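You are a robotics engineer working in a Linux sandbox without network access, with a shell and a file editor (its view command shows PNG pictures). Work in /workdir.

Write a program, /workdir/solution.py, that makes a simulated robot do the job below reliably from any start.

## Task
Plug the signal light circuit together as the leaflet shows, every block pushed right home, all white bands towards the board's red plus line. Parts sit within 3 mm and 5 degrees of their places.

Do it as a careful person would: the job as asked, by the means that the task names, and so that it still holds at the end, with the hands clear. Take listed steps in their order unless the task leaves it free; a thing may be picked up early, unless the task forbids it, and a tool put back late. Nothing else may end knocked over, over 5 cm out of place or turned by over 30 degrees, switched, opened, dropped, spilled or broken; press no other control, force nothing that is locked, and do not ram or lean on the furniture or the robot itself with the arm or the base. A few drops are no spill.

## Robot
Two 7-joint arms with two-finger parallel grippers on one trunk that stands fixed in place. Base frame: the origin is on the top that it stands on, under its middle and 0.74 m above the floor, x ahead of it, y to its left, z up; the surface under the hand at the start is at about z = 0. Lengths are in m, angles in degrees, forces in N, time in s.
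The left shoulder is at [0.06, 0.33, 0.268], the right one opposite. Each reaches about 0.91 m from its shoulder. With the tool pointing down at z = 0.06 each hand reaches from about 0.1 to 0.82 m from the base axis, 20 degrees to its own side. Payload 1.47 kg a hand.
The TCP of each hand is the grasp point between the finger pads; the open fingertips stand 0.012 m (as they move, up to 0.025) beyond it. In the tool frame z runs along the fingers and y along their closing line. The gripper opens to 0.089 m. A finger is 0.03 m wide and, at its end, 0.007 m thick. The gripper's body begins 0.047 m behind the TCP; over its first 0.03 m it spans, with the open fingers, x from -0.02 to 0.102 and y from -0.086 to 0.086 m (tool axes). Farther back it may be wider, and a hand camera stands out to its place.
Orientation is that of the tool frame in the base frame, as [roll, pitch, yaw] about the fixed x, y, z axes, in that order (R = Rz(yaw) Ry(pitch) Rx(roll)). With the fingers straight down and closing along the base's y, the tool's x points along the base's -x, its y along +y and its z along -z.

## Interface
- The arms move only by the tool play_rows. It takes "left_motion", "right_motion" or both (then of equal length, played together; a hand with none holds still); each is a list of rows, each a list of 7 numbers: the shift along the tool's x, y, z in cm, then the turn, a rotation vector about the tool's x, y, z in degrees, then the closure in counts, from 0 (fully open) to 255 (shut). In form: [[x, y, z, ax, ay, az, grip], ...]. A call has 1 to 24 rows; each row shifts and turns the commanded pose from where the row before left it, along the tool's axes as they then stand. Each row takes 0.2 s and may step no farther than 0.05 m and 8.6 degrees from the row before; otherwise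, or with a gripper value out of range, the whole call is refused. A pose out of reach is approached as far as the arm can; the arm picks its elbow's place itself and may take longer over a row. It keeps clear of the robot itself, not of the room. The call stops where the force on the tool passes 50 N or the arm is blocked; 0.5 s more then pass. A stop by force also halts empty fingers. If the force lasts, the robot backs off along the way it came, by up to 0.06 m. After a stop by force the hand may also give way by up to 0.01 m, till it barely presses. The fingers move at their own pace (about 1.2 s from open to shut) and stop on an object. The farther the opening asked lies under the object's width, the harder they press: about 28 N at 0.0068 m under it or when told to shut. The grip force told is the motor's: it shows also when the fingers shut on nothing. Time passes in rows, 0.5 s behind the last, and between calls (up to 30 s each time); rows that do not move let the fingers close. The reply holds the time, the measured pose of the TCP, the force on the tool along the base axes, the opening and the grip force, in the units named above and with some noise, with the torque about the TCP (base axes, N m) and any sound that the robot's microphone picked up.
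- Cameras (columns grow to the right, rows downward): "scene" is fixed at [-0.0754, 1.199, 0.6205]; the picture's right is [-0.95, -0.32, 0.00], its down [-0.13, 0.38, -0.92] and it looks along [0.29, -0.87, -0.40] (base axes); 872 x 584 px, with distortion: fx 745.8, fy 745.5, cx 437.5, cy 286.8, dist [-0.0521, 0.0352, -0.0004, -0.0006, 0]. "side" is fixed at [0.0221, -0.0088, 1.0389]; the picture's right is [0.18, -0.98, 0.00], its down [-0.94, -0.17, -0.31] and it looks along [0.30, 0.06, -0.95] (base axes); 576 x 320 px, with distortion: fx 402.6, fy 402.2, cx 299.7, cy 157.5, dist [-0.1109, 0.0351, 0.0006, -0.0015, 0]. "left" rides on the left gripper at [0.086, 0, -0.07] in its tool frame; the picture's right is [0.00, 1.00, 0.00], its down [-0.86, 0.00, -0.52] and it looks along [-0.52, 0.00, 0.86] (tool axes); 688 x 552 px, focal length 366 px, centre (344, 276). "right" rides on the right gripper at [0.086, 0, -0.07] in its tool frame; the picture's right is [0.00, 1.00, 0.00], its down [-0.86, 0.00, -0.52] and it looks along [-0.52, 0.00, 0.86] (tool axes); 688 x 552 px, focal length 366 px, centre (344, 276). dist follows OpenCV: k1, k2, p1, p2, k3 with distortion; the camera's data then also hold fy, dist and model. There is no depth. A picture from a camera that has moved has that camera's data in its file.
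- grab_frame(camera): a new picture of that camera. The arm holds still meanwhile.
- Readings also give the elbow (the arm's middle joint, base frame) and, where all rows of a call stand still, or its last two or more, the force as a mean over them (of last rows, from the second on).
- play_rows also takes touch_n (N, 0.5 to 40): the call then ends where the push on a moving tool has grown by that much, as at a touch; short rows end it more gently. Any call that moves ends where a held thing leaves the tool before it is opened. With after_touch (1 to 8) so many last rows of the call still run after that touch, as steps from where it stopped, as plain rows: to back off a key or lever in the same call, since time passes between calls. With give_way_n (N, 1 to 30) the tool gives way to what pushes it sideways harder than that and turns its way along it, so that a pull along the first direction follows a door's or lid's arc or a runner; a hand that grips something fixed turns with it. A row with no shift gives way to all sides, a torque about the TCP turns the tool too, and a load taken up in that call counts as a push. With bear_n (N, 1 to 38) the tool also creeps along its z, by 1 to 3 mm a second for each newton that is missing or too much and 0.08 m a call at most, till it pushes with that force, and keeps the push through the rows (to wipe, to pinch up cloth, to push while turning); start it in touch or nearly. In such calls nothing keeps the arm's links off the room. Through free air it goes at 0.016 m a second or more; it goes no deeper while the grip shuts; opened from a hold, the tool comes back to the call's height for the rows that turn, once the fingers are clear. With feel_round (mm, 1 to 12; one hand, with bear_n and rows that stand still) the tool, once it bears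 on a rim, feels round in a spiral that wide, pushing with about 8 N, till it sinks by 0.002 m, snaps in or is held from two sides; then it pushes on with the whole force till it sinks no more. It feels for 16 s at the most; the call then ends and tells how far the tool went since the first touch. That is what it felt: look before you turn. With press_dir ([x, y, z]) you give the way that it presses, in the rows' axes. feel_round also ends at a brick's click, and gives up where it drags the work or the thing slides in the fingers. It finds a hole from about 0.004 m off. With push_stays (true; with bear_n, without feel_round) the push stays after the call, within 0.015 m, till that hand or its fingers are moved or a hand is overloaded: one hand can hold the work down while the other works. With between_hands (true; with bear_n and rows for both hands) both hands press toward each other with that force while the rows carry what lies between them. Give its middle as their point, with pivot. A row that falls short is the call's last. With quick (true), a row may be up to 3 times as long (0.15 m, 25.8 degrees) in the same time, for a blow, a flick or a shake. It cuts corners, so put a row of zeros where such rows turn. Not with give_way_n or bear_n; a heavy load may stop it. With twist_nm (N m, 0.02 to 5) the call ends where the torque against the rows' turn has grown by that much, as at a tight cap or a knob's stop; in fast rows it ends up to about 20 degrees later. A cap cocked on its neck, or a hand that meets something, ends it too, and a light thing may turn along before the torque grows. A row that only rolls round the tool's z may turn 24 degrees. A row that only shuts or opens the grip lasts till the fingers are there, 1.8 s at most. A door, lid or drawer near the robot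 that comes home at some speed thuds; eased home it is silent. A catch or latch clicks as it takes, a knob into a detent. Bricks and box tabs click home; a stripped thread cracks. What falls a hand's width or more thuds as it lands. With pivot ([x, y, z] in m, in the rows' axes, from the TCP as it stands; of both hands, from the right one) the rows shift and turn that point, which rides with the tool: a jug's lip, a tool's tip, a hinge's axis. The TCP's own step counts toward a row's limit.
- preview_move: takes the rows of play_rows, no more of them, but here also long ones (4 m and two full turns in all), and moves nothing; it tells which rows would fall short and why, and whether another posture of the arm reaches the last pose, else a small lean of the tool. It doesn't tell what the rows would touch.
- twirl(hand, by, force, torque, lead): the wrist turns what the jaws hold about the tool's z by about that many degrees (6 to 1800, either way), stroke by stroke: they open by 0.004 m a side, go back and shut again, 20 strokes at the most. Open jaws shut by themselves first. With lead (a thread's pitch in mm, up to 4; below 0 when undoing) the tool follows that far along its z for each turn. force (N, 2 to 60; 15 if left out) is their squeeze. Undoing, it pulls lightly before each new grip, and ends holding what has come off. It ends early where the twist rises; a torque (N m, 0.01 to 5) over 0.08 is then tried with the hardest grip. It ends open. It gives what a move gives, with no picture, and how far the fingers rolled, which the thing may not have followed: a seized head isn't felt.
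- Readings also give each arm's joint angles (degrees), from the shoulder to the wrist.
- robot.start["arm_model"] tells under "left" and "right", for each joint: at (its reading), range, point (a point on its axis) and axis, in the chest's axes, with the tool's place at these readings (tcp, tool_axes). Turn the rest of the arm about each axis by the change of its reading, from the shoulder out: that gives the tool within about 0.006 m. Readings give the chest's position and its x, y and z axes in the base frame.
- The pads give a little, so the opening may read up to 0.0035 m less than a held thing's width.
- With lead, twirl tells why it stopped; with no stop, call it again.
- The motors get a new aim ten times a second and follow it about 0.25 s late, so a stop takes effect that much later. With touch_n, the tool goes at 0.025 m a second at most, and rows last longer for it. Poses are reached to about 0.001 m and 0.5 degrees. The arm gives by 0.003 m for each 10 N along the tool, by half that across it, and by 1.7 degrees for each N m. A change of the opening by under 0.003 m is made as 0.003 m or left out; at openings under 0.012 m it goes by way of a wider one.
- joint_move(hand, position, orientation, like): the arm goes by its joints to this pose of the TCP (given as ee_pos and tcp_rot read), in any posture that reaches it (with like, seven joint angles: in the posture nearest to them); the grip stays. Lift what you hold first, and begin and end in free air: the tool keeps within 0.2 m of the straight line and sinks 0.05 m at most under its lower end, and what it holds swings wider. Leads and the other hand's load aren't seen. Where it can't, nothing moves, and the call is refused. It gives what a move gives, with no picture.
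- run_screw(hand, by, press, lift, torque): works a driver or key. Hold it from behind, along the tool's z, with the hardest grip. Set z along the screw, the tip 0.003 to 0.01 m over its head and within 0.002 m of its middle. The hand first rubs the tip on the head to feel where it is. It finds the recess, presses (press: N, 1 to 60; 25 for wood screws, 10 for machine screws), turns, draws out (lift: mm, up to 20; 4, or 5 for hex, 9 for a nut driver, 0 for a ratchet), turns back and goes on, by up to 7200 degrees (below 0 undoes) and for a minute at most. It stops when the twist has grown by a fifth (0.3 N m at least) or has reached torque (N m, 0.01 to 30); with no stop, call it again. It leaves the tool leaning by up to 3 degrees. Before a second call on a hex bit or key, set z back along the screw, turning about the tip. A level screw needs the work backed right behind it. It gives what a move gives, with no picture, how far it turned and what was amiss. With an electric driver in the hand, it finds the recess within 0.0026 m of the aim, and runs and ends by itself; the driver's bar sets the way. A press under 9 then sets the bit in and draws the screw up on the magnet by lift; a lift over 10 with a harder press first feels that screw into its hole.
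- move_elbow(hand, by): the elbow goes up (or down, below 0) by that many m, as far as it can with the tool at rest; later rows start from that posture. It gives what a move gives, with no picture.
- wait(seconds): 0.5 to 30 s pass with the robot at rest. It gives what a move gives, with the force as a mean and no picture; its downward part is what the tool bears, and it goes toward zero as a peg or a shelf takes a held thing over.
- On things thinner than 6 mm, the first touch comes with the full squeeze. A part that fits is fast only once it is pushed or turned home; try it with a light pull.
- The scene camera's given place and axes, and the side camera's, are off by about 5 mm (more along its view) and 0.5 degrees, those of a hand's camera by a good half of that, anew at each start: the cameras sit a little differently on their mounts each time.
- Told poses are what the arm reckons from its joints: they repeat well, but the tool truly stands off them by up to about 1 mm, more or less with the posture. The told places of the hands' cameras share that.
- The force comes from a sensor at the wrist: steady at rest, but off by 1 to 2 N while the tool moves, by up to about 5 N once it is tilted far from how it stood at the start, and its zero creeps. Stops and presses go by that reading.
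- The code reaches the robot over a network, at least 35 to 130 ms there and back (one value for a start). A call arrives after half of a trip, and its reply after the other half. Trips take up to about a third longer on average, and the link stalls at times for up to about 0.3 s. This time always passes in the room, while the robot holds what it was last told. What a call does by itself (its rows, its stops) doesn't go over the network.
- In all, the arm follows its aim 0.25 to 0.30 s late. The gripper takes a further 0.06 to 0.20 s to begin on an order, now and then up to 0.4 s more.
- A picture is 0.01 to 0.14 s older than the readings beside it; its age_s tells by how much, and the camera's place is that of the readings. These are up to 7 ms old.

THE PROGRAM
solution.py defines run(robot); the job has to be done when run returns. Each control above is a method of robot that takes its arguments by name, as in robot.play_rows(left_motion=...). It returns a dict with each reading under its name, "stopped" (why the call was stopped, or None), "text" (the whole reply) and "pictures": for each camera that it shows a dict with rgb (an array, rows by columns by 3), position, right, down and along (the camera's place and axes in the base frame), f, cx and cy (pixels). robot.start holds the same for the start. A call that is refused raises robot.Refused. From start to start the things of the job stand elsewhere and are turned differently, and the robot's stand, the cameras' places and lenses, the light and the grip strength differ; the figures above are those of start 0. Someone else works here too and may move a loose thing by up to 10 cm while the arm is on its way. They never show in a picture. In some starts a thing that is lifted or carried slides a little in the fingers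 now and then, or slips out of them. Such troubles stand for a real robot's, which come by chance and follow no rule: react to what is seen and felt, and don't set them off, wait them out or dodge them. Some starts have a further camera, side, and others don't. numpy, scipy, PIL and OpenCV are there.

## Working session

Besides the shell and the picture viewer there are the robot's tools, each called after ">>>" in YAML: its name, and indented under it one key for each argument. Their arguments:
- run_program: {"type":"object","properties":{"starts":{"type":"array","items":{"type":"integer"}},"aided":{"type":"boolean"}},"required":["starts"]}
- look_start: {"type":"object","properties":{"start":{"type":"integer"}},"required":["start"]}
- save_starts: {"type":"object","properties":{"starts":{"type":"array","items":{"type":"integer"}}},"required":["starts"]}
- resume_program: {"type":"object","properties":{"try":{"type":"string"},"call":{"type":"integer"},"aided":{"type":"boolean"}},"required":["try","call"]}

Start 0 reads:
time: 0.0
left_ee_pos: [0.4034, 0.3902, 0.2947]
left_tcp_rot: [180.0, 0.0, -180.0]
left_contact_force: [0.0, 0.0, 0.0]
left_torque: [0.0, 0.0, 0.0]
left_gripper_width: 0.0887
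left_grip_force: 0.0
left_joint angles: [-58.2, -33.8, 37.7, 129.5, 20.3, 79.2, 150.5]
left_elbow: [0.02, 0.204, 0.5351]
right_ee_pos: [0.4621, -0.0243, 0.3352]
right_tcp_rot: [-180.0, 0.0, 180.0]
right_contact_force: [0.0, 0.0, 0.0]
right_torque: [0.0, 0.0, 0.0]
right_gripper_width: 0.0887
right_grip_force: 0.0
right_joint angles: [24.7, 5.4, 13.3, 93.1, -1.3, 81.7, -141.8]
right_elbow: [0.1261, -0.2859, 0.555]
chest position: [0.0, 0.0002, 0.2683]
chest axes: [[1.0, 0.0, 0.0], [0.0, 1.0, 0.0], [0.0, 0.0, 1.0]]
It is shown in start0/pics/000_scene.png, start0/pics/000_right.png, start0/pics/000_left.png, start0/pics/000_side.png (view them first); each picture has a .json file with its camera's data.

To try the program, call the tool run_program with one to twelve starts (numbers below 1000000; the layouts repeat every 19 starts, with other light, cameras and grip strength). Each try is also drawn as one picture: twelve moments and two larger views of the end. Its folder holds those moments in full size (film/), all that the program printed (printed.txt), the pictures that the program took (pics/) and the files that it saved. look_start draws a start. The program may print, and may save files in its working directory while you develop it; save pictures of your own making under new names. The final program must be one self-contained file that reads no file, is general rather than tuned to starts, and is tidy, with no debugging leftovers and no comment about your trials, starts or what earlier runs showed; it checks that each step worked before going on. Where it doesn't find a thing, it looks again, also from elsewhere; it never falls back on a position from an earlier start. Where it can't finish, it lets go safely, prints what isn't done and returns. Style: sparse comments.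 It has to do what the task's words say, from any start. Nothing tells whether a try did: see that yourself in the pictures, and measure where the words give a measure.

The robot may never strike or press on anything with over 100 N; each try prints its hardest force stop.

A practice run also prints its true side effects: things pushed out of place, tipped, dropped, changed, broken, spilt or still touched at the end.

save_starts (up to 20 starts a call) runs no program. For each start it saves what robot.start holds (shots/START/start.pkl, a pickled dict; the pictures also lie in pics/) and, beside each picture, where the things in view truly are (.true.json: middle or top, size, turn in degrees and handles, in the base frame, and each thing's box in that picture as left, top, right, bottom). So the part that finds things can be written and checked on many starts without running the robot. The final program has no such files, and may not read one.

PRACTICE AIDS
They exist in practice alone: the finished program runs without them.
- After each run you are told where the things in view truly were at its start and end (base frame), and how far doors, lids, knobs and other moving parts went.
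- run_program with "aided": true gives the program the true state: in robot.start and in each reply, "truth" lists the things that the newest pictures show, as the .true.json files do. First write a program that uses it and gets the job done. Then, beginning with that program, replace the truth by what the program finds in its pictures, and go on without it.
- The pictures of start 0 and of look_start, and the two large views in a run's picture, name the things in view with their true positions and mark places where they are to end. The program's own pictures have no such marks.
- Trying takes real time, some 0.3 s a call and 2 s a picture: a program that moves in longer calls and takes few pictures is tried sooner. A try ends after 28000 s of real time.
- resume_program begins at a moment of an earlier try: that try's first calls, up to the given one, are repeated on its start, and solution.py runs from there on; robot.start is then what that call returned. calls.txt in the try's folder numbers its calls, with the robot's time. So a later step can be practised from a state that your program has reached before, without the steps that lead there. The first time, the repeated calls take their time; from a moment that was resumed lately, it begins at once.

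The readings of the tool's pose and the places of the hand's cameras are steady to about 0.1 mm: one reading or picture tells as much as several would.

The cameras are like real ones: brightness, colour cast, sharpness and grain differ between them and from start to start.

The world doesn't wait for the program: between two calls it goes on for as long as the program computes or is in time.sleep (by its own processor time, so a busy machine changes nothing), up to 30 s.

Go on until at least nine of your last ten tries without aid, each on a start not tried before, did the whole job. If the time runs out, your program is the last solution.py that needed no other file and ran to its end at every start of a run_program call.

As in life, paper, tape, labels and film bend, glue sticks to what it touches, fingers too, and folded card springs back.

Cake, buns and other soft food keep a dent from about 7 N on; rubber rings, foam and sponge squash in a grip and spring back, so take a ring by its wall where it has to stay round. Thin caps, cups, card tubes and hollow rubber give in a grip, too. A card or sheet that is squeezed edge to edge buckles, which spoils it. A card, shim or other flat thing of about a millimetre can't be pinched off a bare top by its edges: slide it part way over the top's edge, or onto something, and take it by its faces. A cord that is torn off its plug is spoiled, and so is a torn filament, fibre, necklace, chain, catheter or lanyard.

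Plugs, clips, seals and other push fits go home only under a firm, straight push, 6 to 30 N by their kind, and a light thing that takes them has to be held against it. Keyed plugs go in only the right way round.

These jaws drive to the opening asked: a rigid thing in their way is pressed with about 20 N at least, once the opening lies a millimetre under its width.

```bash
cd /workdir; ls -laR . | head -60; for f in start0/pics/*.json; do echo $f; cat $f; echo; done; nproc; free -g; python3 -c "import cv2, scipy, numpy; print(cv2.__version__, scipy.__version__, numpy.__version__)"
```

```text
.:
total 16
drwxr-xr-x  4 agent agent 4096 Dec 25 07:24 .
drwxr-xr-x 22 root  root  4096 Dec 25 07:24 ..
drwxr-xr-x  2 agent agent 4096 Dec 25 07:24 pics
drwxr-xr-x  3 agent agent 4096 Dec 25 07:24 start0

./pics:
total 8
drwxr-xr-x 2 agent agent 4096 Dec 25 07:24 .
drwxr-xr-x 4 agent agent 4096 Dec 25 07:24 ..

./start0:
total 12
drwxr-xr-x 3 agent agent 4096 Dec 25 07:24 .
drwxr-xr-x 4 agent agent 4096 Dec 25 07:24 ..
drwxr-xr-x 2 agent agent 4096 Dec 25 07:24 pics

./start0/pics:
total 2012
drwxr-xr-x 2 agent agent   4096 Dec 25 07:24 .
drwxr-xr-x 3 agent agent   4096 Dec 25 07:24 ..
-rw-r--r-- 1 agent agent    195 Jan  1  1970 000_left.json
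-rw-r--r-- 1 agent agent 504468 Jan  1  1970 000_left.png
-rw-r--r-- 1 agent agent    193 Jan  1  1970 000_right.json
-rw-r--r-- 1 agent agent 524935 Jan  1  1970 000_right.png
-rw-r--r-- 1 agent agent    278 Jan  1  1970 000_scene.json
-rw-r--r-- 1 agent agent 705539 Jan  1  1970 000_scene.png
-rw-r--r-- 1 agent agent    278 Jan  1  1970 000_side.json
-rw-r--r-- 1 agent agent 287942 Jan  1  1970 000_side.png
start0/pics/000_left.json
{"position": [0.3177, 0.3904, 0.3645], "right": [0.0024, 1.0, 0.0016], "down": [0.8558, -0.0029, 0.5173], "along": [0.5173, 0.0001, -0.8558], "f": 365.5, "cx": 344.0, "cy": 276.0, "age_s": 0.031}
start0/pics/000_right.json
{"position": [0.3757, -0.0243, 0.4054], "right": [0.0011, 1.0, 0.002], "down": [0.8556, -0.002, 0.5177], "along": [0.5177, 0.0011, -0.8556], "f": 365.5, "cx": 344.0, "cy": 276.0, "age_s": 0.03}
start0/pics/000_scene.json
{"position": [-0.0754, 1.199, 0.6205], "right": [-0.9478, -0.3189, 0.0], "down": [-0.1263, 0.3753, -0.9183], "along": [0.2928, -0.8703, -0.396], "f": 745.8, "cx": 437.5, "cy": 286.8, "fy": 745.5, "dist": [-0.0521, 0.0352, -0.0004, -0.0006, 0], "model": "radial", "age_s": 0.027}
start0/pics/000_side.json
{"position": [0.0221, -0.0088, 1.0389], "right": [0.1801, -0.9836, 0.0], "down": [-0.9359, -0.1714, -0.3077], "along": [0.3027, 0.0554, -0.9515], "f": 402.6, "cx": 299.7, "cy": 157.5, "fy": 402.2, "dist": [-0.1109, 0.0351, 0.0006, -0.0015, 0], "model": "radial", "age_s": 0.048}
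2
               total        used        free      shared  buff/cache   available
Mem:               3           0           3           0           0           3
Swap:              0           0           0
4.12.0 1.16.1 2.3.5
```

View /workdir/start0/pics/000_scene.png

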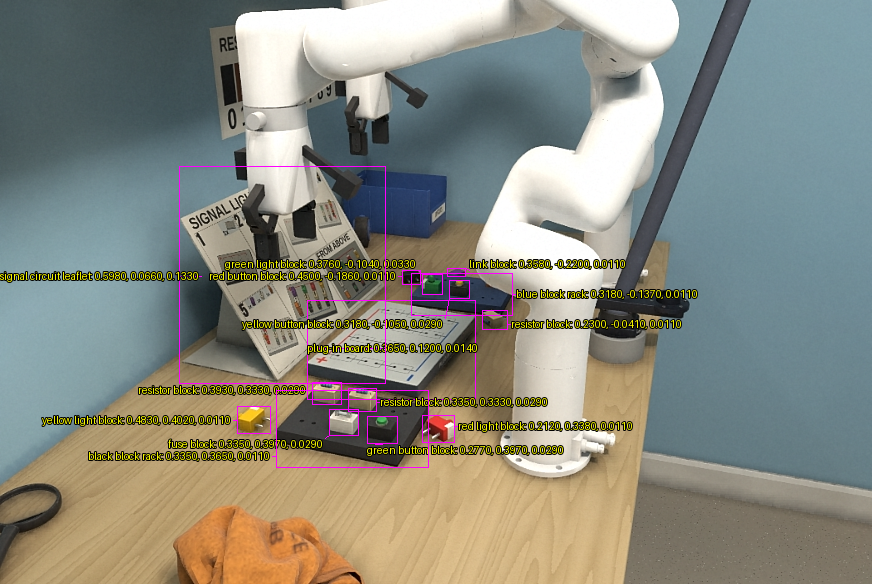

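View /workdir/start0/pics/000_right.png

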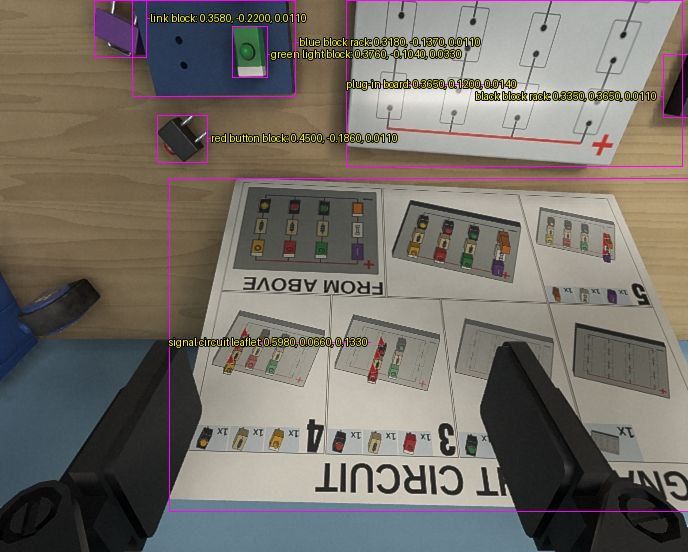

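View /workdir/start0/pics/000_left.png

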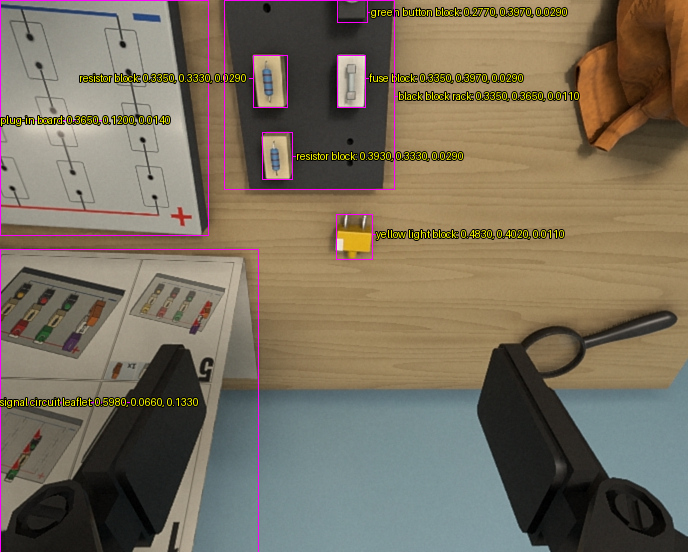

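View /workdir/start0/pics/000_side.png

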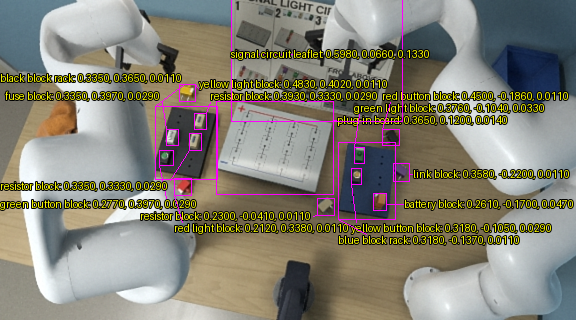

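>>> save_starts:
  starts: [0,1,2,3,4,5,6,7,8,9,10,11,12,13,14,15,16,17,18]

```text
shots/0: start.pkl, pics/000_scene.true.json, pics/000_right.true.json, pics/000_left.true.json, pics/000_side.true.json
shots/1: start.pkl, pics/000_scene.true.json, pics/000_right.true.json, pics/000_left.true.json, pics/000_side.true.json
shots/2: start.pkl, pics/000_scene.true.json, pics/000_right.true.json, pics/000_left.true.json, pics/000_side.true.json
shots/3: start.pkl, pics/000_scene.true.json, pics/000_right.true.json, pics/000_left.true.json, pics/000_side.true.json
shots/4: start.pkl, pics/000_scene.true.json, pics/000_right.true.json, pics/000_left.true.json, pics/000_side.true.json
shots/5: start.pkl, pics/000_scene.true.json, pics/000_right.true.json, pics/000_left.true.json, pics/000_side.true.json
shots/6: start.pkl, pics/000_scene.true.json, pics/000_right.true.json, pics/000_left.true.json, pics/000_side.true.json
shots/7: start.pkl, pics/000_scene.true.json, pics/000_right.true.json, pics/000_left.true.json, pics/000_side.true.json
shots/8: start.pkl, pics/000_scene.true.json, pics/000_right.true.json, pics/000_left.true.json, pics/000_side.true.json
shots/9: start.pkl, pics/000_scene.true.json, pics/000_right.true.json, pics/000_left.true.json, pics/000_side.true.json
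shots/10: start.pkl, pics/000_scene.true.json, pics/000_right.true.json, pics/000_left.true.json, pics/000_side.true.json
shots/11: start.pkl, pics/000_scene.true.json, pics/000_right.true.json, pics/000_left.true.json, pics/000_side.true.json
shots/12: start.pkl, pics/000_scene.true.json, pics/000_right.true.json, pics/000_left.true.json, pics/000_side.true.json
shots/13: start.pkl, pics/000_scene.true.json, pics/000_right.true.json, pics/000_left.true.json, pics/000_side.true.json
shots/14: start.pkl, pics/000_scene.true.json, pics/000_right.true.json, pics/000_left.true.json, pics/000_side.true.json
shots/15: start.pkl, pics/000_scene.true.json, pics/000_right.true.json, pics/000_left.true.json, pics/000_side.true.json
shots/16: start.pkl, pics/000_scene.true.json, pics/000_right.true.json, pics/000_left.true.json, pics/000_side.true.json
shots/17: start.pkl, pics/000_scene.true.json, pics/000_right.true.json, pics/000_left.true.json, pics/000_side.true.json
shots/18: start.pkl, pics/000_scene.true.json, pics/000_right.true.json, pics/000_left.true.json, pics/000_side.true.json
```

```bash
cd /workdir; ls -R shots/0; cat shots/0/pics/000_scene.true.json; echo; python3 -c "
import pickle, numpy as np
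d=pickle.load(open('shots/0/start.pkl','rb'))
for k,v in d.items():
    if k=='pictures':
        for c,p in v.items(): print(c,{a:(b.shape if hasattr(b,'shape') else b) for a,b in p.items()})
    else: print(k,':',v)
"
```

```text
shots/0:
pics
start.pkl

shots/0/pics:
000_left.json
000_left.png
000_left.true.json
000_right.json
000_right.png
000_right.true.json
000_scene.json
000_scene.png
000_scene.true.json
000_side.json
000_side.png
000_side.true.json
{"time_s": 0.0, "things": [{"name": "plug-in board", "centre": [0.365, 0.12, 0.014], "size": [0.27, 0.2, 0.028], "yaw": -94.0, "tilt": 0, "foot_top_z": [0.0, 0.028], "box": [307, 300, 475, 399]}, {"name": "battery block", "centre": [0.261, -0.17, 0.047], "size": [0.021, 0.036, 0.079], "yaw": -89.0, "tilt": 0, "foot_top_z": [0.007, 0.086]}, {"name": "fuse block", "centre": [0.335, 0.397, 0.029], "size": [0.021, 0.036, 0.044], "yaw": -90.0, "tilt": 0, "foot_top_z": [0.007, 0.051], "box": [329, 409, 358, 435]}, {"name": "link block", "centre": [0.358, -0.22, 0.011], "size": [0.021, 0.036, 0.045], "yaw": 110.0, "tilt": 90, "foot_top_z": [0.0, 0.021], "box": [447, 268, 465, 276]}, {"name": "green button block", "centre": [0.277, 0.397, 0.029], "size": [0.021, 0.036, 0.044], "yaw": -90.0, "tilt": 0, "foot_top_z": [0.007, 0.051], "box": [367, 416, 397, 443]}, {"name": "resistor block", "centre": [0.393, 0.333, 0.029], "size": [0.021, 0.036, 0.044], "yaw": -90.0, "tilt": 0, "foot_top_z": [0.007, 0.051], "box": [312, 382, 341, 404]}, {"name": "green light block", "centre": [0.376, -0.104, 0.033], "size": [0.021, 0.036, 0.051], "yaw": -89.0, "tilt": 0, "foot_top_z": [0.007, 0.058], "box": [422, 274, 442, 294]}, {"name": "red button block", "centre": [0.45, -0.186, 0.011], "size": [0.021, 0.036, 0.044], "yaw": -55.0, "tilt": 90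, "foot_top_z": [0.0, 0.021], "box": [402, 270, 420, 284]}, {"name": "resistor block", "centre": [0.23, -0.041, 0.011], "size": [0.021, 0.036, 0.044], "yaw": -129.0, "tilt": 90, "foot_top_z": [0.0, 0.021], "box": [482, 310, 507, 329]}, {"name": "red light block", "centre": [0.212, 0.338, 0.011], "size": [0.021, 0.036, 0.051], "yaw": -117.0, "tilt": 90, "foot_top_z": [0.0, 0.021], "box": [422, 415, 454, 442]}, {"name": "yellow button block", "centre": [0.318, -0.105, 0.029], "size": [0.021, 0.036, 0.044], "yaw": -89.0, "tilt": 0, "foot_top_z": [0.007, 0.051], "box": [449, 280, 469, 298]}, {"name": "resistor block", "centre": [0.335, 0.333, 0.029], "size": [0.021, 0.036, 0.044], "yaw": -90.0, "tilt": 0, "foot_top_z": [0.007, 0.051], "box": [348, 388, 376, 411]}, {"name": "yellow light block", "centre": [0.483, 0.402, 0.011], "size": [0.021, 0.036, 0.051], "yaw": -27.0, "tilt": 90, "foot_top_z": [0.0, 0.021], "box": [237, 406, 270, 433]}, {"name": "black block rack", "centre": [0.335, 0.365, 0.011], "size": [0.128, 0.184, 0.022], "yaw": -90.0, "tilt": 0, "foot_top_z": [0.0, 0.022], "box": [276, 390, 428, 467]}, {"name": "signal circuit leaflet", "centre": [0.598, 0.066, 0.133], "size": [0.42, 0.193, 0.265], "yaw": -92.0, "tilt": 0, "foot_top_z": [0.0, 0.265], "box": [179, 166, 385, 383]}, {"name": "blue block rack", "centre": [0.318, -0.137, 0.011], "size": [0.128, 0.184, 0.022], "yaw": -89.0, "tilt": 0, "foot_top_z": [0.0, 0.022], "box": [411, 273, 512, 315]}]}
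stopped : None
text : time: 0.0
left_ee_pos: [0.4034, 0.3902, 0.2947]
left_tcp_rot: [180.0, 0.0, -180.0]
left_contact_force: [0.0, 0.0, 0.0]
left_torque: [0.0, 0.0, 0.0]
left_gripper_width: 0.0887
left_grip_force: 0.0
left_joint angles: [-58.2, -33.8, 37.7, 129.5, 20.3, 79.2, 150.5]
left_elbow: [0.02, 0.204, 0.5351]
right_ee_pos: [0.4621, -0.0243, 0.3352]
right_tcp_rot: [-180.0, 0.0, 180.0]
right_contact_force: [0.0, 0.0, 0.0]
right_torque: [0.0, 0.0, 0.0]
right_gripper_width: 0.0887
right_grip_force: 0.0
right_joint angles: [24.7, 5.4, 13.3, 93.1, -1.3, 81.7, -141.8]
right_elbow: [0.1261, -0.2859, 0.555]
chest position: [0.0, 0.0002, 0.2683]
chest axes: [[1.0, 0.0, 0.0], [0.0, 1.0, 0.0], [0.0, 0.0, 1.0]]
time : 0.0
left_ee_pos : [0.4034, 0.3902, 0.2947]
left_tcp_rot : [180.0, 0.0, -180.0]
left_contact_force : [0.0, 0.0, 0.0]
left_torque : [0.0, 0.0, 0.0]
left_gripper_width : 0.0887
left_grip_force : 0.0
left_joint angles : [-58.2, -33.8, 37.7, 129.5, 20.3, 79.2, 150.5]
left_elbow : [0.02, 0.204, 0.5351]
right_ee_pos : [0.4621, -0.0243, 0.3352]
right_tcp_rot : [-180.0, 0.0, 180.0]
right_contact_force : [0.0, 0.0, 0.0]
right_torque : [0.0, 0.0, 0.0]
right_gripper_width : 0.0887
right_grip_force : 0.0
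right_joint angles : [24.7, 5.4, 13.3, 93.1, -1.3, 81.7, -141.8]
right_elbow : [0.1261, -0.2859, 0.555]
chest position : [0.0, 0.0002, 0.2683]
chest axes : [[1.0, 0.0, 0.0], [0.0, 1.0, 0.0], [0.0, 0.0, 1.0]]
scene {'position': (3,), 'right': (3,), 'down': (3,), 'along': (3,), 'f': 745.8, 'cx': 437.5, 'cy': 286.8, 'fy': 745.5, 'dist': (5,), 'model': 'radial', 'age_s': 0.027, 'rgb': (584, 872, 3)}
right {'position': (3,), 'right': (3,), 'down': (3,), 'along': (3,), 'f': 365.5, 'cx': 344.0, 'cy': 276.0, 'age_s': 0.03, 'rgb': (552, 688, 3)}
left {'position': (3,), 'right': (3,), 'down': (3,), 'along': (3,), 'f': 365.5, 'cx': 344.0, 'cy': 276.0, 'age_s': 0.031, 'rgb': (552, 688, 3)}
side {'position': (3,), 'right': (3,), 'down': (3,), 'along': (3,), 'f': 402.6, 'cx': 299.7, 'cy': 157.5, 'fy': 402.2, 'dist': (5,), 'model': 'radial', 'age_s': 0.048, 'rgb': (320, 576, 3)}
arm_model : {'left': {'at': [-58.19, -33.81, 37.66, 129.47, 20.27, 79.2, 150.47], 'range': [[-175.0, 175.0], [-116.0, 118.0], [-175.0, 175.0], [-3.0, 181.0], [-175.0, 175.0], [-95.0, 178.0], [-175.0, 175.0]], 'point': [[0.06, 0.33, 0.0], [0.06, 0.33, 0.0], [-0.0259, 0.1915, 0.2435], [0.0195, 0.2039, 0.2666], [0.3374, 0.3528, 0.2736], [0.3374, 0.3528, 0.2736], [0.4035, 0.3902, 0.1765]], 'axis': [[0.0, 0.0, -1.0], [-0.8498, 0.5272, 0.0], [0.2933, 0.4729, -0.8309], [-0.4051, 0.8487, 0.34], [-0.8549, -0.4834, 0.1882], [-0.4923, 0.8704, -0.0003], [0.0006, 0.0007, 1.0]], 'slides': [False, False, False, False, False, False, False], 'tcp': [0.4034, 0.3901, 0.0267], 'tool_axes': [[-1.0, 0.0007, 0.0006], [0.0007, 1.0, -0.0007], [-0.0006, -0.0007, -1.0]]}, 'right': {'at': [24.72, 5.4, 13.34, 93.07, -1.27, 81.69, -141.84], 'range': [[-175.0, 175.0], [-116.0, 118.0], [-175.0, 175.0], [-3.0, 181.0], [-175.0, 175.0], [-95.0,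 178.0], [-175.0, 175.0]], 'point': [[0.06, -0.33, 0.0], [0.06, -0.33, 0.0], [0.085, -0.3185, 0.2917], [0.1262, -0.2862, 0.2869], [0.4024, -0.0711, 0.314], [0.4024, -0.0711, 0.314], [0.4621, -0.0241, 0.217]], 'axis': [[0.0, 0.0, 1.0], [-0.4182, 0.9083, 0.0], [0.0855, 0.0394, 0.9956], [-0.6156, 0.7878, 0.0217], [0.7777, 0.6117, -0.1447], [-0.6183, 0.786, -0.0002], [-0.0001, -0.0003, -1.0]], 'slides': [False, False, False, False, False, False, False], 'tcp': [0.4621, -0.0242, 0.0672], 'tool_axes': [[-1.0, -0.0005, 0.0001], [-0.0005, 1.0, -0.0003], [-0.0001, -0.0003, -1.0]]}}
```

```bash
cd /workdir; cat > dev_list.py <<'E'
import json,glob,pickle,sys
for s in map(int,sys.argv[1:]):
    d=pickle.load(open(f'shots/{s}/start.pkl','rb'))
    print('== start',s,list(d['pictures']),'L',d['left_ee_pos'],d['left_tcp_rot'],'R',d['right_ee_pos'],d['right_tcp_rot'], 'sh',d['arm_model']['left']['point'][0],d['chest position'])
    t=json.load(open(f'shots/{s}/pics/000_scene.true.json'))
    for o in t['things']:
        print('   %-24s'%o['name'],o['centre'],o['size'],o['yaw'],o['tilt'], {k:v for k,v in o.items() if k not in('name','centre','size','yaw','tilt','foot_top_z','box')} or '')
E
python3 dev_list.py 1 2 3 4 5 6 7 8 9
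```

```text
== start 1 ['scene', 'right', 'left', 'side'] L [0.4226, 0.1888, 0.2642] [180.0, 0.0, -180.0] R [0.3505, -0.1751, 0.3324] [-179.9, -0.1, -179.9] sh [0.06, 0.33, 0.0] [0.0, -0.0001, 0.2679]
   plug-in board            [0.245, -0.006, 0.014] [0.27, 0.2, 0.028] 9.0 0 
   battery block            [0.162, -0.252, 0.01] [0.021, 0.036, 0.079] -76.0 92 
   fuse block               [0.22, 0.374, 0.011] [0.021, 0.036, 0.044] 179.0 90 
   link block               [0.305, -0.251, 0.029] [0.021, 0.036, 0.045] -82.0 0 
   green button block       [0.172, 0.252, 0.011] [0.021, 0.036, 0.044] 60.0 90 
   resistor block           [0.343, 0.233, 0.029] [0.021, 0.036, 0.044] -90.0 0 
   green light block        [0.354, -0.18, 0.033] [0.021, 0.036, 0.051] -82.0 0 
   red button block         [0.363, -0.243, 0.029] [0.021, 0.036, 0.044] -82.0 0 
   resistor block           [0.15, -0.186, 0.011] [0.021, 0.036, 0.044] -125.0 90 
   red light block          [0.174, 0.165, 0.011] [0.021, 0.036, 0.051] -116.0 90 
   yellow button block      [0.297, -0.188, 0.029] [0.021, 0.036, 0.044] -82.0 0 
   resistor block           [0.285, 0.233, 0.029] [0.021, 0.036, 0.044] -90.0 0 
   yellow light block       [0.425, 0.272, 0.011] [0.021, 0.036, 0.051] 144.0 90 
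   signal circuit leaflet   [0.542, 0.118, 0.133] [0.42, 0.193, 0.265] -92.0 0 
   black block rack         [0.285, 0.265, 0.011] [0.128, 0.184, 0.022] -90.0 0 
   blue block rack          [0.301, -0.22, 0.011] [0.128, 0.184, 0.022] -82.0 0 
== start 2 ['scene', 'right', 'left', 'side'] L [0.3995, 0.2343, 0.2784] [180.0, 0.0, -180.0] R [0.4468, -0.121, 0.2706] [180.0, 0.0, 180.0] sh [0.06, 0.33, 0.0] [0.0001, 0.0001, 0.2681]
   plug-in board            [0.299, 0.006, 0.014] [0.27, 0.2, 0.028] 89.0 0 
   battery block            [0.227, -0.257, 0.047] [0.021, 0.036, 0.079] -90.0 0 
   fuse block               [0.275, 0.349, 0.011] [0.021, 0.036, 0.044] 12.0 90 
   link block               [0.285, -0.257, 0.029] [0.021, 0.036, 0.045] -90.0 0 
   green button block       [0.227, 0.297, 0.029] [0.021, 0.036, 0.044] -90.0 0 
   resistor block           [0.343, 0.233, 0.029] [0.021, 0.036, 0.044] -90.0 0 
   green light block        [0.343, -0.193, 0.033] [0.021, 0.036, 0.051] -90.0 0 
   red button block         [0.343, -0.257, 0.029] [0.021, 0.036, 0.044] -90.0 0 
   resistor block           [0.153, -0.137, 0.011] [0.021, 0.036, 0.044] 116.0 90 
   red light block          [0.227, 0.233, 0.033] [0.021, 0.036, 0.051] 90.0 0 
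   yellow button block      [0.285, -0.193, 0.029] [0.021, 0.036, 0.044] -90.0 0 
   resistor block           [0.285, 0.233, 0.029] [0.021, 0.036, 0.044] -90.0 0 
   yellow light block       [0.404, 0.306, 0.011] [0.021, 0.036, 0.051] 36.0 90 
   signal circuit leaflet   [0.547, -0.039, 0.133] [0.42, 0.193, 0.265] -86.0 0 
   black block rack         [0.285, 0.265, 0.011] [0.128, 0.184, 0.022] -90.0 0 
   blue block rack          [0.285, -0.225, 0.011] [0.128, 0.184, 0.022] -90.0 0 
== start 3 ['scene', 'right', 'left', 'side'] L [0.3702, 0.1296, 0.3498] [-179.9, 0.0, -179.9] R [0.4156, -0.2038, 0.3156] [180.0, 0.1, -180.0] sh [0.06, 0.33, 0.0] [0.0, 0.0, 0.268]
   plug-in board            [0.335, -0.03, 0.014] [0.27, 0.2, 0.028] -90.0 0 
   battery block            [0.228, -0.282, 0.01] [0.021, 0.036, 0.079] 94.0 92 
   fuse block               [0.351, 0.248, 0.029] [0.021, 0.036, 0.044] -95.0 0 
   link block               [0.34, -0.293, 0.029] [0.021, 0.036, 0.045] -89.0 0 
   green button block       [0.165, 0.267, 0.011] [0.021, 0.036, 0.044] 39.0 90 
   resistor block           [0.404, 0.179, 0.029] [0.021, 0.036, 0.044] -95.0 0 
   green light block        [0.396, -0.228, 0.033] [0.021, 0.036, 0.051] -89.0 0 
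   red button block         [0.398, -0.292, 0.029] [0.021, 0.036, 0.044] -89.0 0 
   resistor block           [0.147, -0.221, 0.011] [0.021, 0.036, 0.044] 94.0 90 
   red light block          [0.22, 0.171, 0.011] [0.021, 0.036, 0.051] 105.0 90 
   yellow button block      [0.338, -0.229, 0.029] [0.021, 0.036, 0.044] -89.0 0 
   resistor block           [0.346, 0.184, 0.029] [0.021, 0.036, 0.044] -95.0 0 
   yellow light block       [0.409, 0.243, 0.033] [0.021, 0.036, 0.051] 85.0 0 
   blue block rack          [0.339, -0.261, 0.011] [0.128, 0.184, 0.022] -89.0 0 
   signal circuit leaflet   [0.598, -0.046, 0.133] [0.42, 0.193, 0.265] -90.0 0 
   black block rack         [0.349, 0.216, 0.011] [0.128, 0.184, 0.022] -95.0 0 
== start 4 ['scene', 'right', 'left', 'side'] L [0.3651, 0.1417, 0.3359] [180.0, 0.0, 180.0] R [0.3791, -0.0984, 0.3168] [180.0, 0.0, -180.0] sh [0.06, 0.33, 0.0] [0.0, 0.0001, 0.2681]
   plug-in board            [0.335, 0.02, 0.014] [0.27, 0.2, 0.028] -90.0 0 
   battery block            [0.187, -0.28, 0.01] [0.021, 0.036, 0.079] 59.0 92 
   fuse block               [0.297, 0.383, 0.011] [0.021, 0.036, 0.044] 8.0 90 
   link block               [0.335, -0.257, 0.029] [0.021, 0.036, 0.045] -90.0 0 
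   green button block       [0.158, 0.317, 0.011] [0.021, 0.036, 0.044] -110.0 90 
   resistor block           [0.393, 0.233, 0.029] [0.021, 0.036, 0.044] -90.0 0 
   green light block        [0.465, -0.207, 0.011] [0.021, 0.036, 0.051] -167.0 90 
   red button block         [0.361, -0.313, 0.011] [0.021, 0.036, 0.044] -167.0 90 
   resistor block           [0.152, -0.156, 0.011] [0.021, 0.036, 0.044] 162.0 90 
   red light block          [0.222, 0.256, 0.011] [0.021, 0.036, 0.051] 101.0 90 
   yellow button block      [0.335, -0.193, 0.029] [0.021, 0.036, 0.044] -90.0 0 
   resistor block           [0.335, 0.233, 0.029] [0.021, 0.036, 0.044] -90.0 0 
   yellow light block       [0.393, 0.297, 0.033] [0.021, 0.036, 0.051] 90.0 0 
   blue block rack          [0.335, -0.225, 0.011] [0.128, 0.184, 0.022] -90.0 0 
   signal circuit leaflet   [0.583, 0.057, 0.133] [0.42, 0.193, 0.265] -86.0 0 
   black block rack         [0.335, 0.265, 0.011] [0.128, 0.184, 0.022] -90.0 0 
== start 5 ['scene', 'right', 'left', 'side'] L [0.3785, 0.2667, 0.3156] [180.0, 0.0, -179.9] R [0.3848, -0.0729, 0.2921] [180.0, 0.0, 180.0] sh [0.06, 0.33, 0.0] [0.0002, -0.0, 0.2681]
   plug-in board            [0.325, 0.123, 0.014] [0.27, 0.2, 0.028] -4.0 0 
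   battery block            [0.227, -0.234, 0.01] [0.021, 0.036, 0.079] 93.0 92 
   fuse block               [0.335, 0.347, 0.029] [0.021, 0.036, 0.044] -90.0 0 
   link block               [0.376, -0.266, 0.011] [0.021, 0.036, 0.045] -159.0 90 
   green button block       [0.277, 0.347, 0.029] [0.021, 0.036, 0.044] -90.0 0 
   resistor block           [0.393, 0.283, 0.029] [0.021, 0.036, 0.044] -90.0 0 
   green light block        [0.449, -0.188, 0.011] [0.021, 0.036, 0.051] -141.0 90 
   red button block         [0.393, -0.207, 0.029] [0.021, 0.036, 0.044] -90.0 0 
   resistor block           [0.212, -0.137, 0.011] [0.021, 0.036, 0.044] -81.0 90 
   red light block          [0.196, 0.289, 0.011] [0.021, 0.036, 0.051] -101.0 90 
   yellow button block      [0.335, -0.143, 0.029] [0.021, 0.036, 0.044] -90.0 0 
   resistor block           [0.335, 0.283, 0.029] [0.021, 0.036, 0.044] -90.0 0 
   yellow light block       [0.393, 0.347, 0.033] [0.021, 0.036, 0.051] 90.0 0 
   blue block rack          [0.335, -0.175, 0.011] [0.128, 0.184, 0.022] -90.0 0 
   black block rack         [0.335, 0.315, 0.011] [0.128, 0.184, 0.022] -90.0 0 
   signal circuit leaflet   [0.609, 0.027, 0.133] [0.42, 0.193, 0.265] -92.0 0 
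== start 6 ['scene', 'right', 'left', 'side'] L [0.5394, 0.0392, 0.2706] [-180.0, 0.1, -180.0] R [0.3845, -0.2564, 0.3173] [-179.9, -0.1, -179.8] sh [0.06, 0.33, 0.0] [0.0002, -0.0, 0.268]
   plug-in board            [0.335, -0.08, 0.014] [0.27, 0.2, 0.028] -90.0 0 
   battery block            [0.19, -0.323, 0.01] [0.021, 0.036, 0.079] -112.0 92 
   fuse block               [0.335, 0.197, 0.029] [0.021, 0.036, 0.044] -90.0 0 
   link block               [0.316, -0.395, 0.029] [0.021, 0.036, 0.045] -86.0 8 
   green button block       [0.277, 0.197, 0.029] [0.021, 0.036, 0.044] -90.0 0 
   resistor block           [0.393, 0.133, 0.029] [0.021, 0.036, 0.044] -90.0 0 
   green light block        [0.393, -0.293, 0.033] [0.021, 0.036, 0.051] -90.0 0 
   red button block         [0.451, -0.352, 0.011] [0.021, 0.036, 0.044] 73.0 90 
   resistor block           [0.277, -0.293, 0.029] [0.021, 0.036, 0.044] -90.0 0 
   red light block          [0.216, 0.166, 0.011] [0.021, 0.036, 0.051] 31.0 90 
   yellow button block      [0.335, -0.293, 0.029] [0.021, 0.036, 0.044] -90.0 0 
   resistor block           [0.335, 0.133, 0.029] [0.021, 0.036, 0.044] -90.0 0 
   yellow light block       [0.393, 0.197, 0.033] [0.021, 0.036, 0.051] 90.0 0 
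   signal circuit leaflet   [0.599, -0.048, 0.133] [0.42, 0.193, 0.265] -87.0 0 
   blue block rack          [0.335, -0.325, 0.011] [0.128, 0.184, 0.022] -90.0 0 
   black block rack         [0.335, 0.165, 0.011] [0.128, 0.184, 0.022] -90.0 0 
== start 7 ['scene', 'right', 'left', 'side'] L [0.3705, 0.1289, 0.3013] [-180.0, 0.0, -179.9] R [0.3889, -0.2513, 0.3231] [-180.0, 0.0, -179.9] sh [0.06, 0.33, 0.0] [0.0001, 0.0, 0.2679]
   plug-in board            [0.285, -0.03, 0.014] [0.27, 0.2, 0.028] -90.0 0 
   battery block            [0.227, -0.307, 0.047] [0.021, 0.036, 0.079] -90.0 0 
   fuse block               [0.257, 0.281, 0.029] [0.021, 0.036, 0.044] -90.0 0 
   link block               [0.285, -0.307, 0.029] [0.021, 0.036, 0.045] -90.0 0 
   green button block       [0.227, 0.247, 0.029] [0.021, 0.036, 0.044] -90.0 0 
   resistor block           [0.343, 0.183, 0.029] [0.021, 0.036, 0.044] -90.0 0 
   green light block        [0.343, -0.243, 0.033] [0.021, 0.036, 0.051] -90.0 0 
   red button block         [0.343, -0.307, 0.029] [0.021, 0.036, 0.044] -90.0 0 
   resistor block           [0.17, -0.323, 0.011] [0.021, 0.036, 0.044] 92.0 90 
   red light block          [0.16, 0.143, 0.011] [0.021, 0.036, 0.051] 30.0 90 
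   yellow button block      [0.285, -0.243, 0.029] [0.021, 0.036, 0.044] -90.0 0 
   resistor block           [0.285, 0.183, 0.029] [0.021, 0.036, 0.044] -90.0 0 
   yellow light block       [0.343, 0.247, 0.033] [0.021, 0.036, 0.051] 90.0 0 
   black block rack         [0.285, 0.215, 0.011] [0.128, 0.184, 0.022] -90.0 0 
   blue block rack          [0.285, -0.275, 0.011] [0.128, 0.184, 0.022] -90.0 0 
   signal circuit leaflet   [0.543, -0.076, 0.133] [0.42, 0.193, 0.265] -96.0 0 
== start 8 ['scene', 'right', 'left', 'side'] L [0.4383, 0.1486, 0.2587] [179.9, -0.1, -179.9] R [0.364, -0.1442, 0.3337] [180.0, 0.0, -179.9] sh [0.06, 0.33, 0.0] [-0.0001, 0.0001, 0.268]
   plug-in board            [0.247, 0.001, 0.014] [0.27, 0.2, 0.028] 15.0 0 
   battery block            [0.185, -0.348, 0.01] [0.021, 0.036, 0.079] 133.0 92 
   fuse block               [0.285, 0.252, 0.029] [0.021, 0.036, 0.044] -92.0 0 
   link block               [0.285, -0.307, 0.029] [0.021, 0.036, 0.045] -90.0 0 
   green button block       [0.227, 0.254, 0.029] [0.021, 0.036, 0.044] -92.0 0 
   resistor block           [0.341, 0.186, 0.029] [0.021, 0.036, 0.044] -92.0 0 
   green light block        [0.395, -0.242, 0.011] [0.021, 0.036, 0.051] 86.0 90 
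   red button block         [0.343, -0.307, 0.029] [0.021, 0.036, 0.044] -90.0 0 
   resistor block           [0.163, -0.237, 0.011] [0.021, 0.036, 0.044] 88.0 90 
   red light block          [0.142, 0.192, 0.011] [0.021, 0.036, 0.051] -159.0 90 
   yellow button block      [0.315, -0.187, 0.011] [0.021, 0.036, 0.044] 99.0 90 
   resistor block           [0.283, 0.188, 0.029] [0.021, 0.036, 0.044] -92.0 0 
   yellow light block       [0.343, 0.25, 0.033] [0.021, 0.036, 0.051] 88.0 0 
   signal circuit leaflet   [0.547, -0.029, 0.133] [0.42, 0.193, 0.265] -85.0 0 
   black block rack         [0.284, 0.22, 0.011] [0.128, 0.184, 0.022] -92.0 0 
   blue block rack          [0.285, -0.275, 0.011] [0.128, 0.184, 0.022] -90.0 0 
== start 9 ['scene', 'right', 'left', 'side'] L [0.3744, 0.2707, 0.3301] [-180.0, -0.3, -180.0] R [0.3859, -0.0682, 0.3559] [180.0, 0.0, 180.0] sh [0.06, 0.33, 0.0] [-0.0001, -0.0, 0.268]
   plug-in board            [0.335, 0.07, 0.014] [0.27, 0.2, 0.028] -90.0 0 
   battery block            [0.257, -0.207, 0.047] [0.021, 0.036, 0.079] -90.0 0 
   fuse block               [0.335, 0.347, 0.029] [0.021, 0.036, 0.044] -90.0 0 
   link block               [0.386, -0.276, 0.011] [0.021, 0.036, 0.045] 122.0 90 
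   green button block       [0.277, 0.347, 0.029] [0.021, 0.036, 0.044] -90.0 0 
   resistor block           [0.393, 0.283, 0.029] [0.021, 0.036, 0.044] -90.0 0 
   green light block        [0.425, -0.103, 0.011] [0.021, 0.036, 0.051] 177.0 90 
   red button block         [0.442, -0.209, 0.011] [0.021, 0.036, 0.044] -173.0 90 
   resistor block           [0.257, -0.143, 0.029] [0.021, 0.036, 0.044] -90.0 0 
   red light block          [0.221, 0.299, 0.011] [0.021, 0.036, 0.051] 94.0 90 
   yellow button block      [0.358, -0.089, 0.011] [0.021, 0.036, 0.044] -11.0 90 
   resistor block           [0.335, 0.283, 0.029] [0.021, 0.036, 0.044] -90.0 0 
   yellow light block       [0.343, 0.42, 0.011] [0.021, 0.036, 0.051] -28.0 90 
   black block rack         [0.335, 0.315, 0.011] [0.128, 0.184, 0.022] -90.0 0 
   signal circuit leaflet   [0.588, 0.175, 0.133] [0.42, 0.193, 0.265] -85.0 0 
   blue block rack          [0.315, -0.175, 0.011] [0.128, 0.184, 0.022] -90.0 0 
```

```bash
cd /workdir; python3 -c "
import cv2,numpy as np
for name,rng in (('a',range(0,6)),('b',range(6,12)),('c',range(12,18))):
    ims=[cv2.resize(cv2.imread(f'shots/{s}/pics/000_scene.png'),(654,438),interpolation=cv2.INTER_AREA) for s in rng]
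    cv2.imwrite(f'/tmp/m_{name}.png',np.vstack([np.hstack(ims[:3]),np.hstack(ims[3:])]))
"
```

```text
(no output)
```

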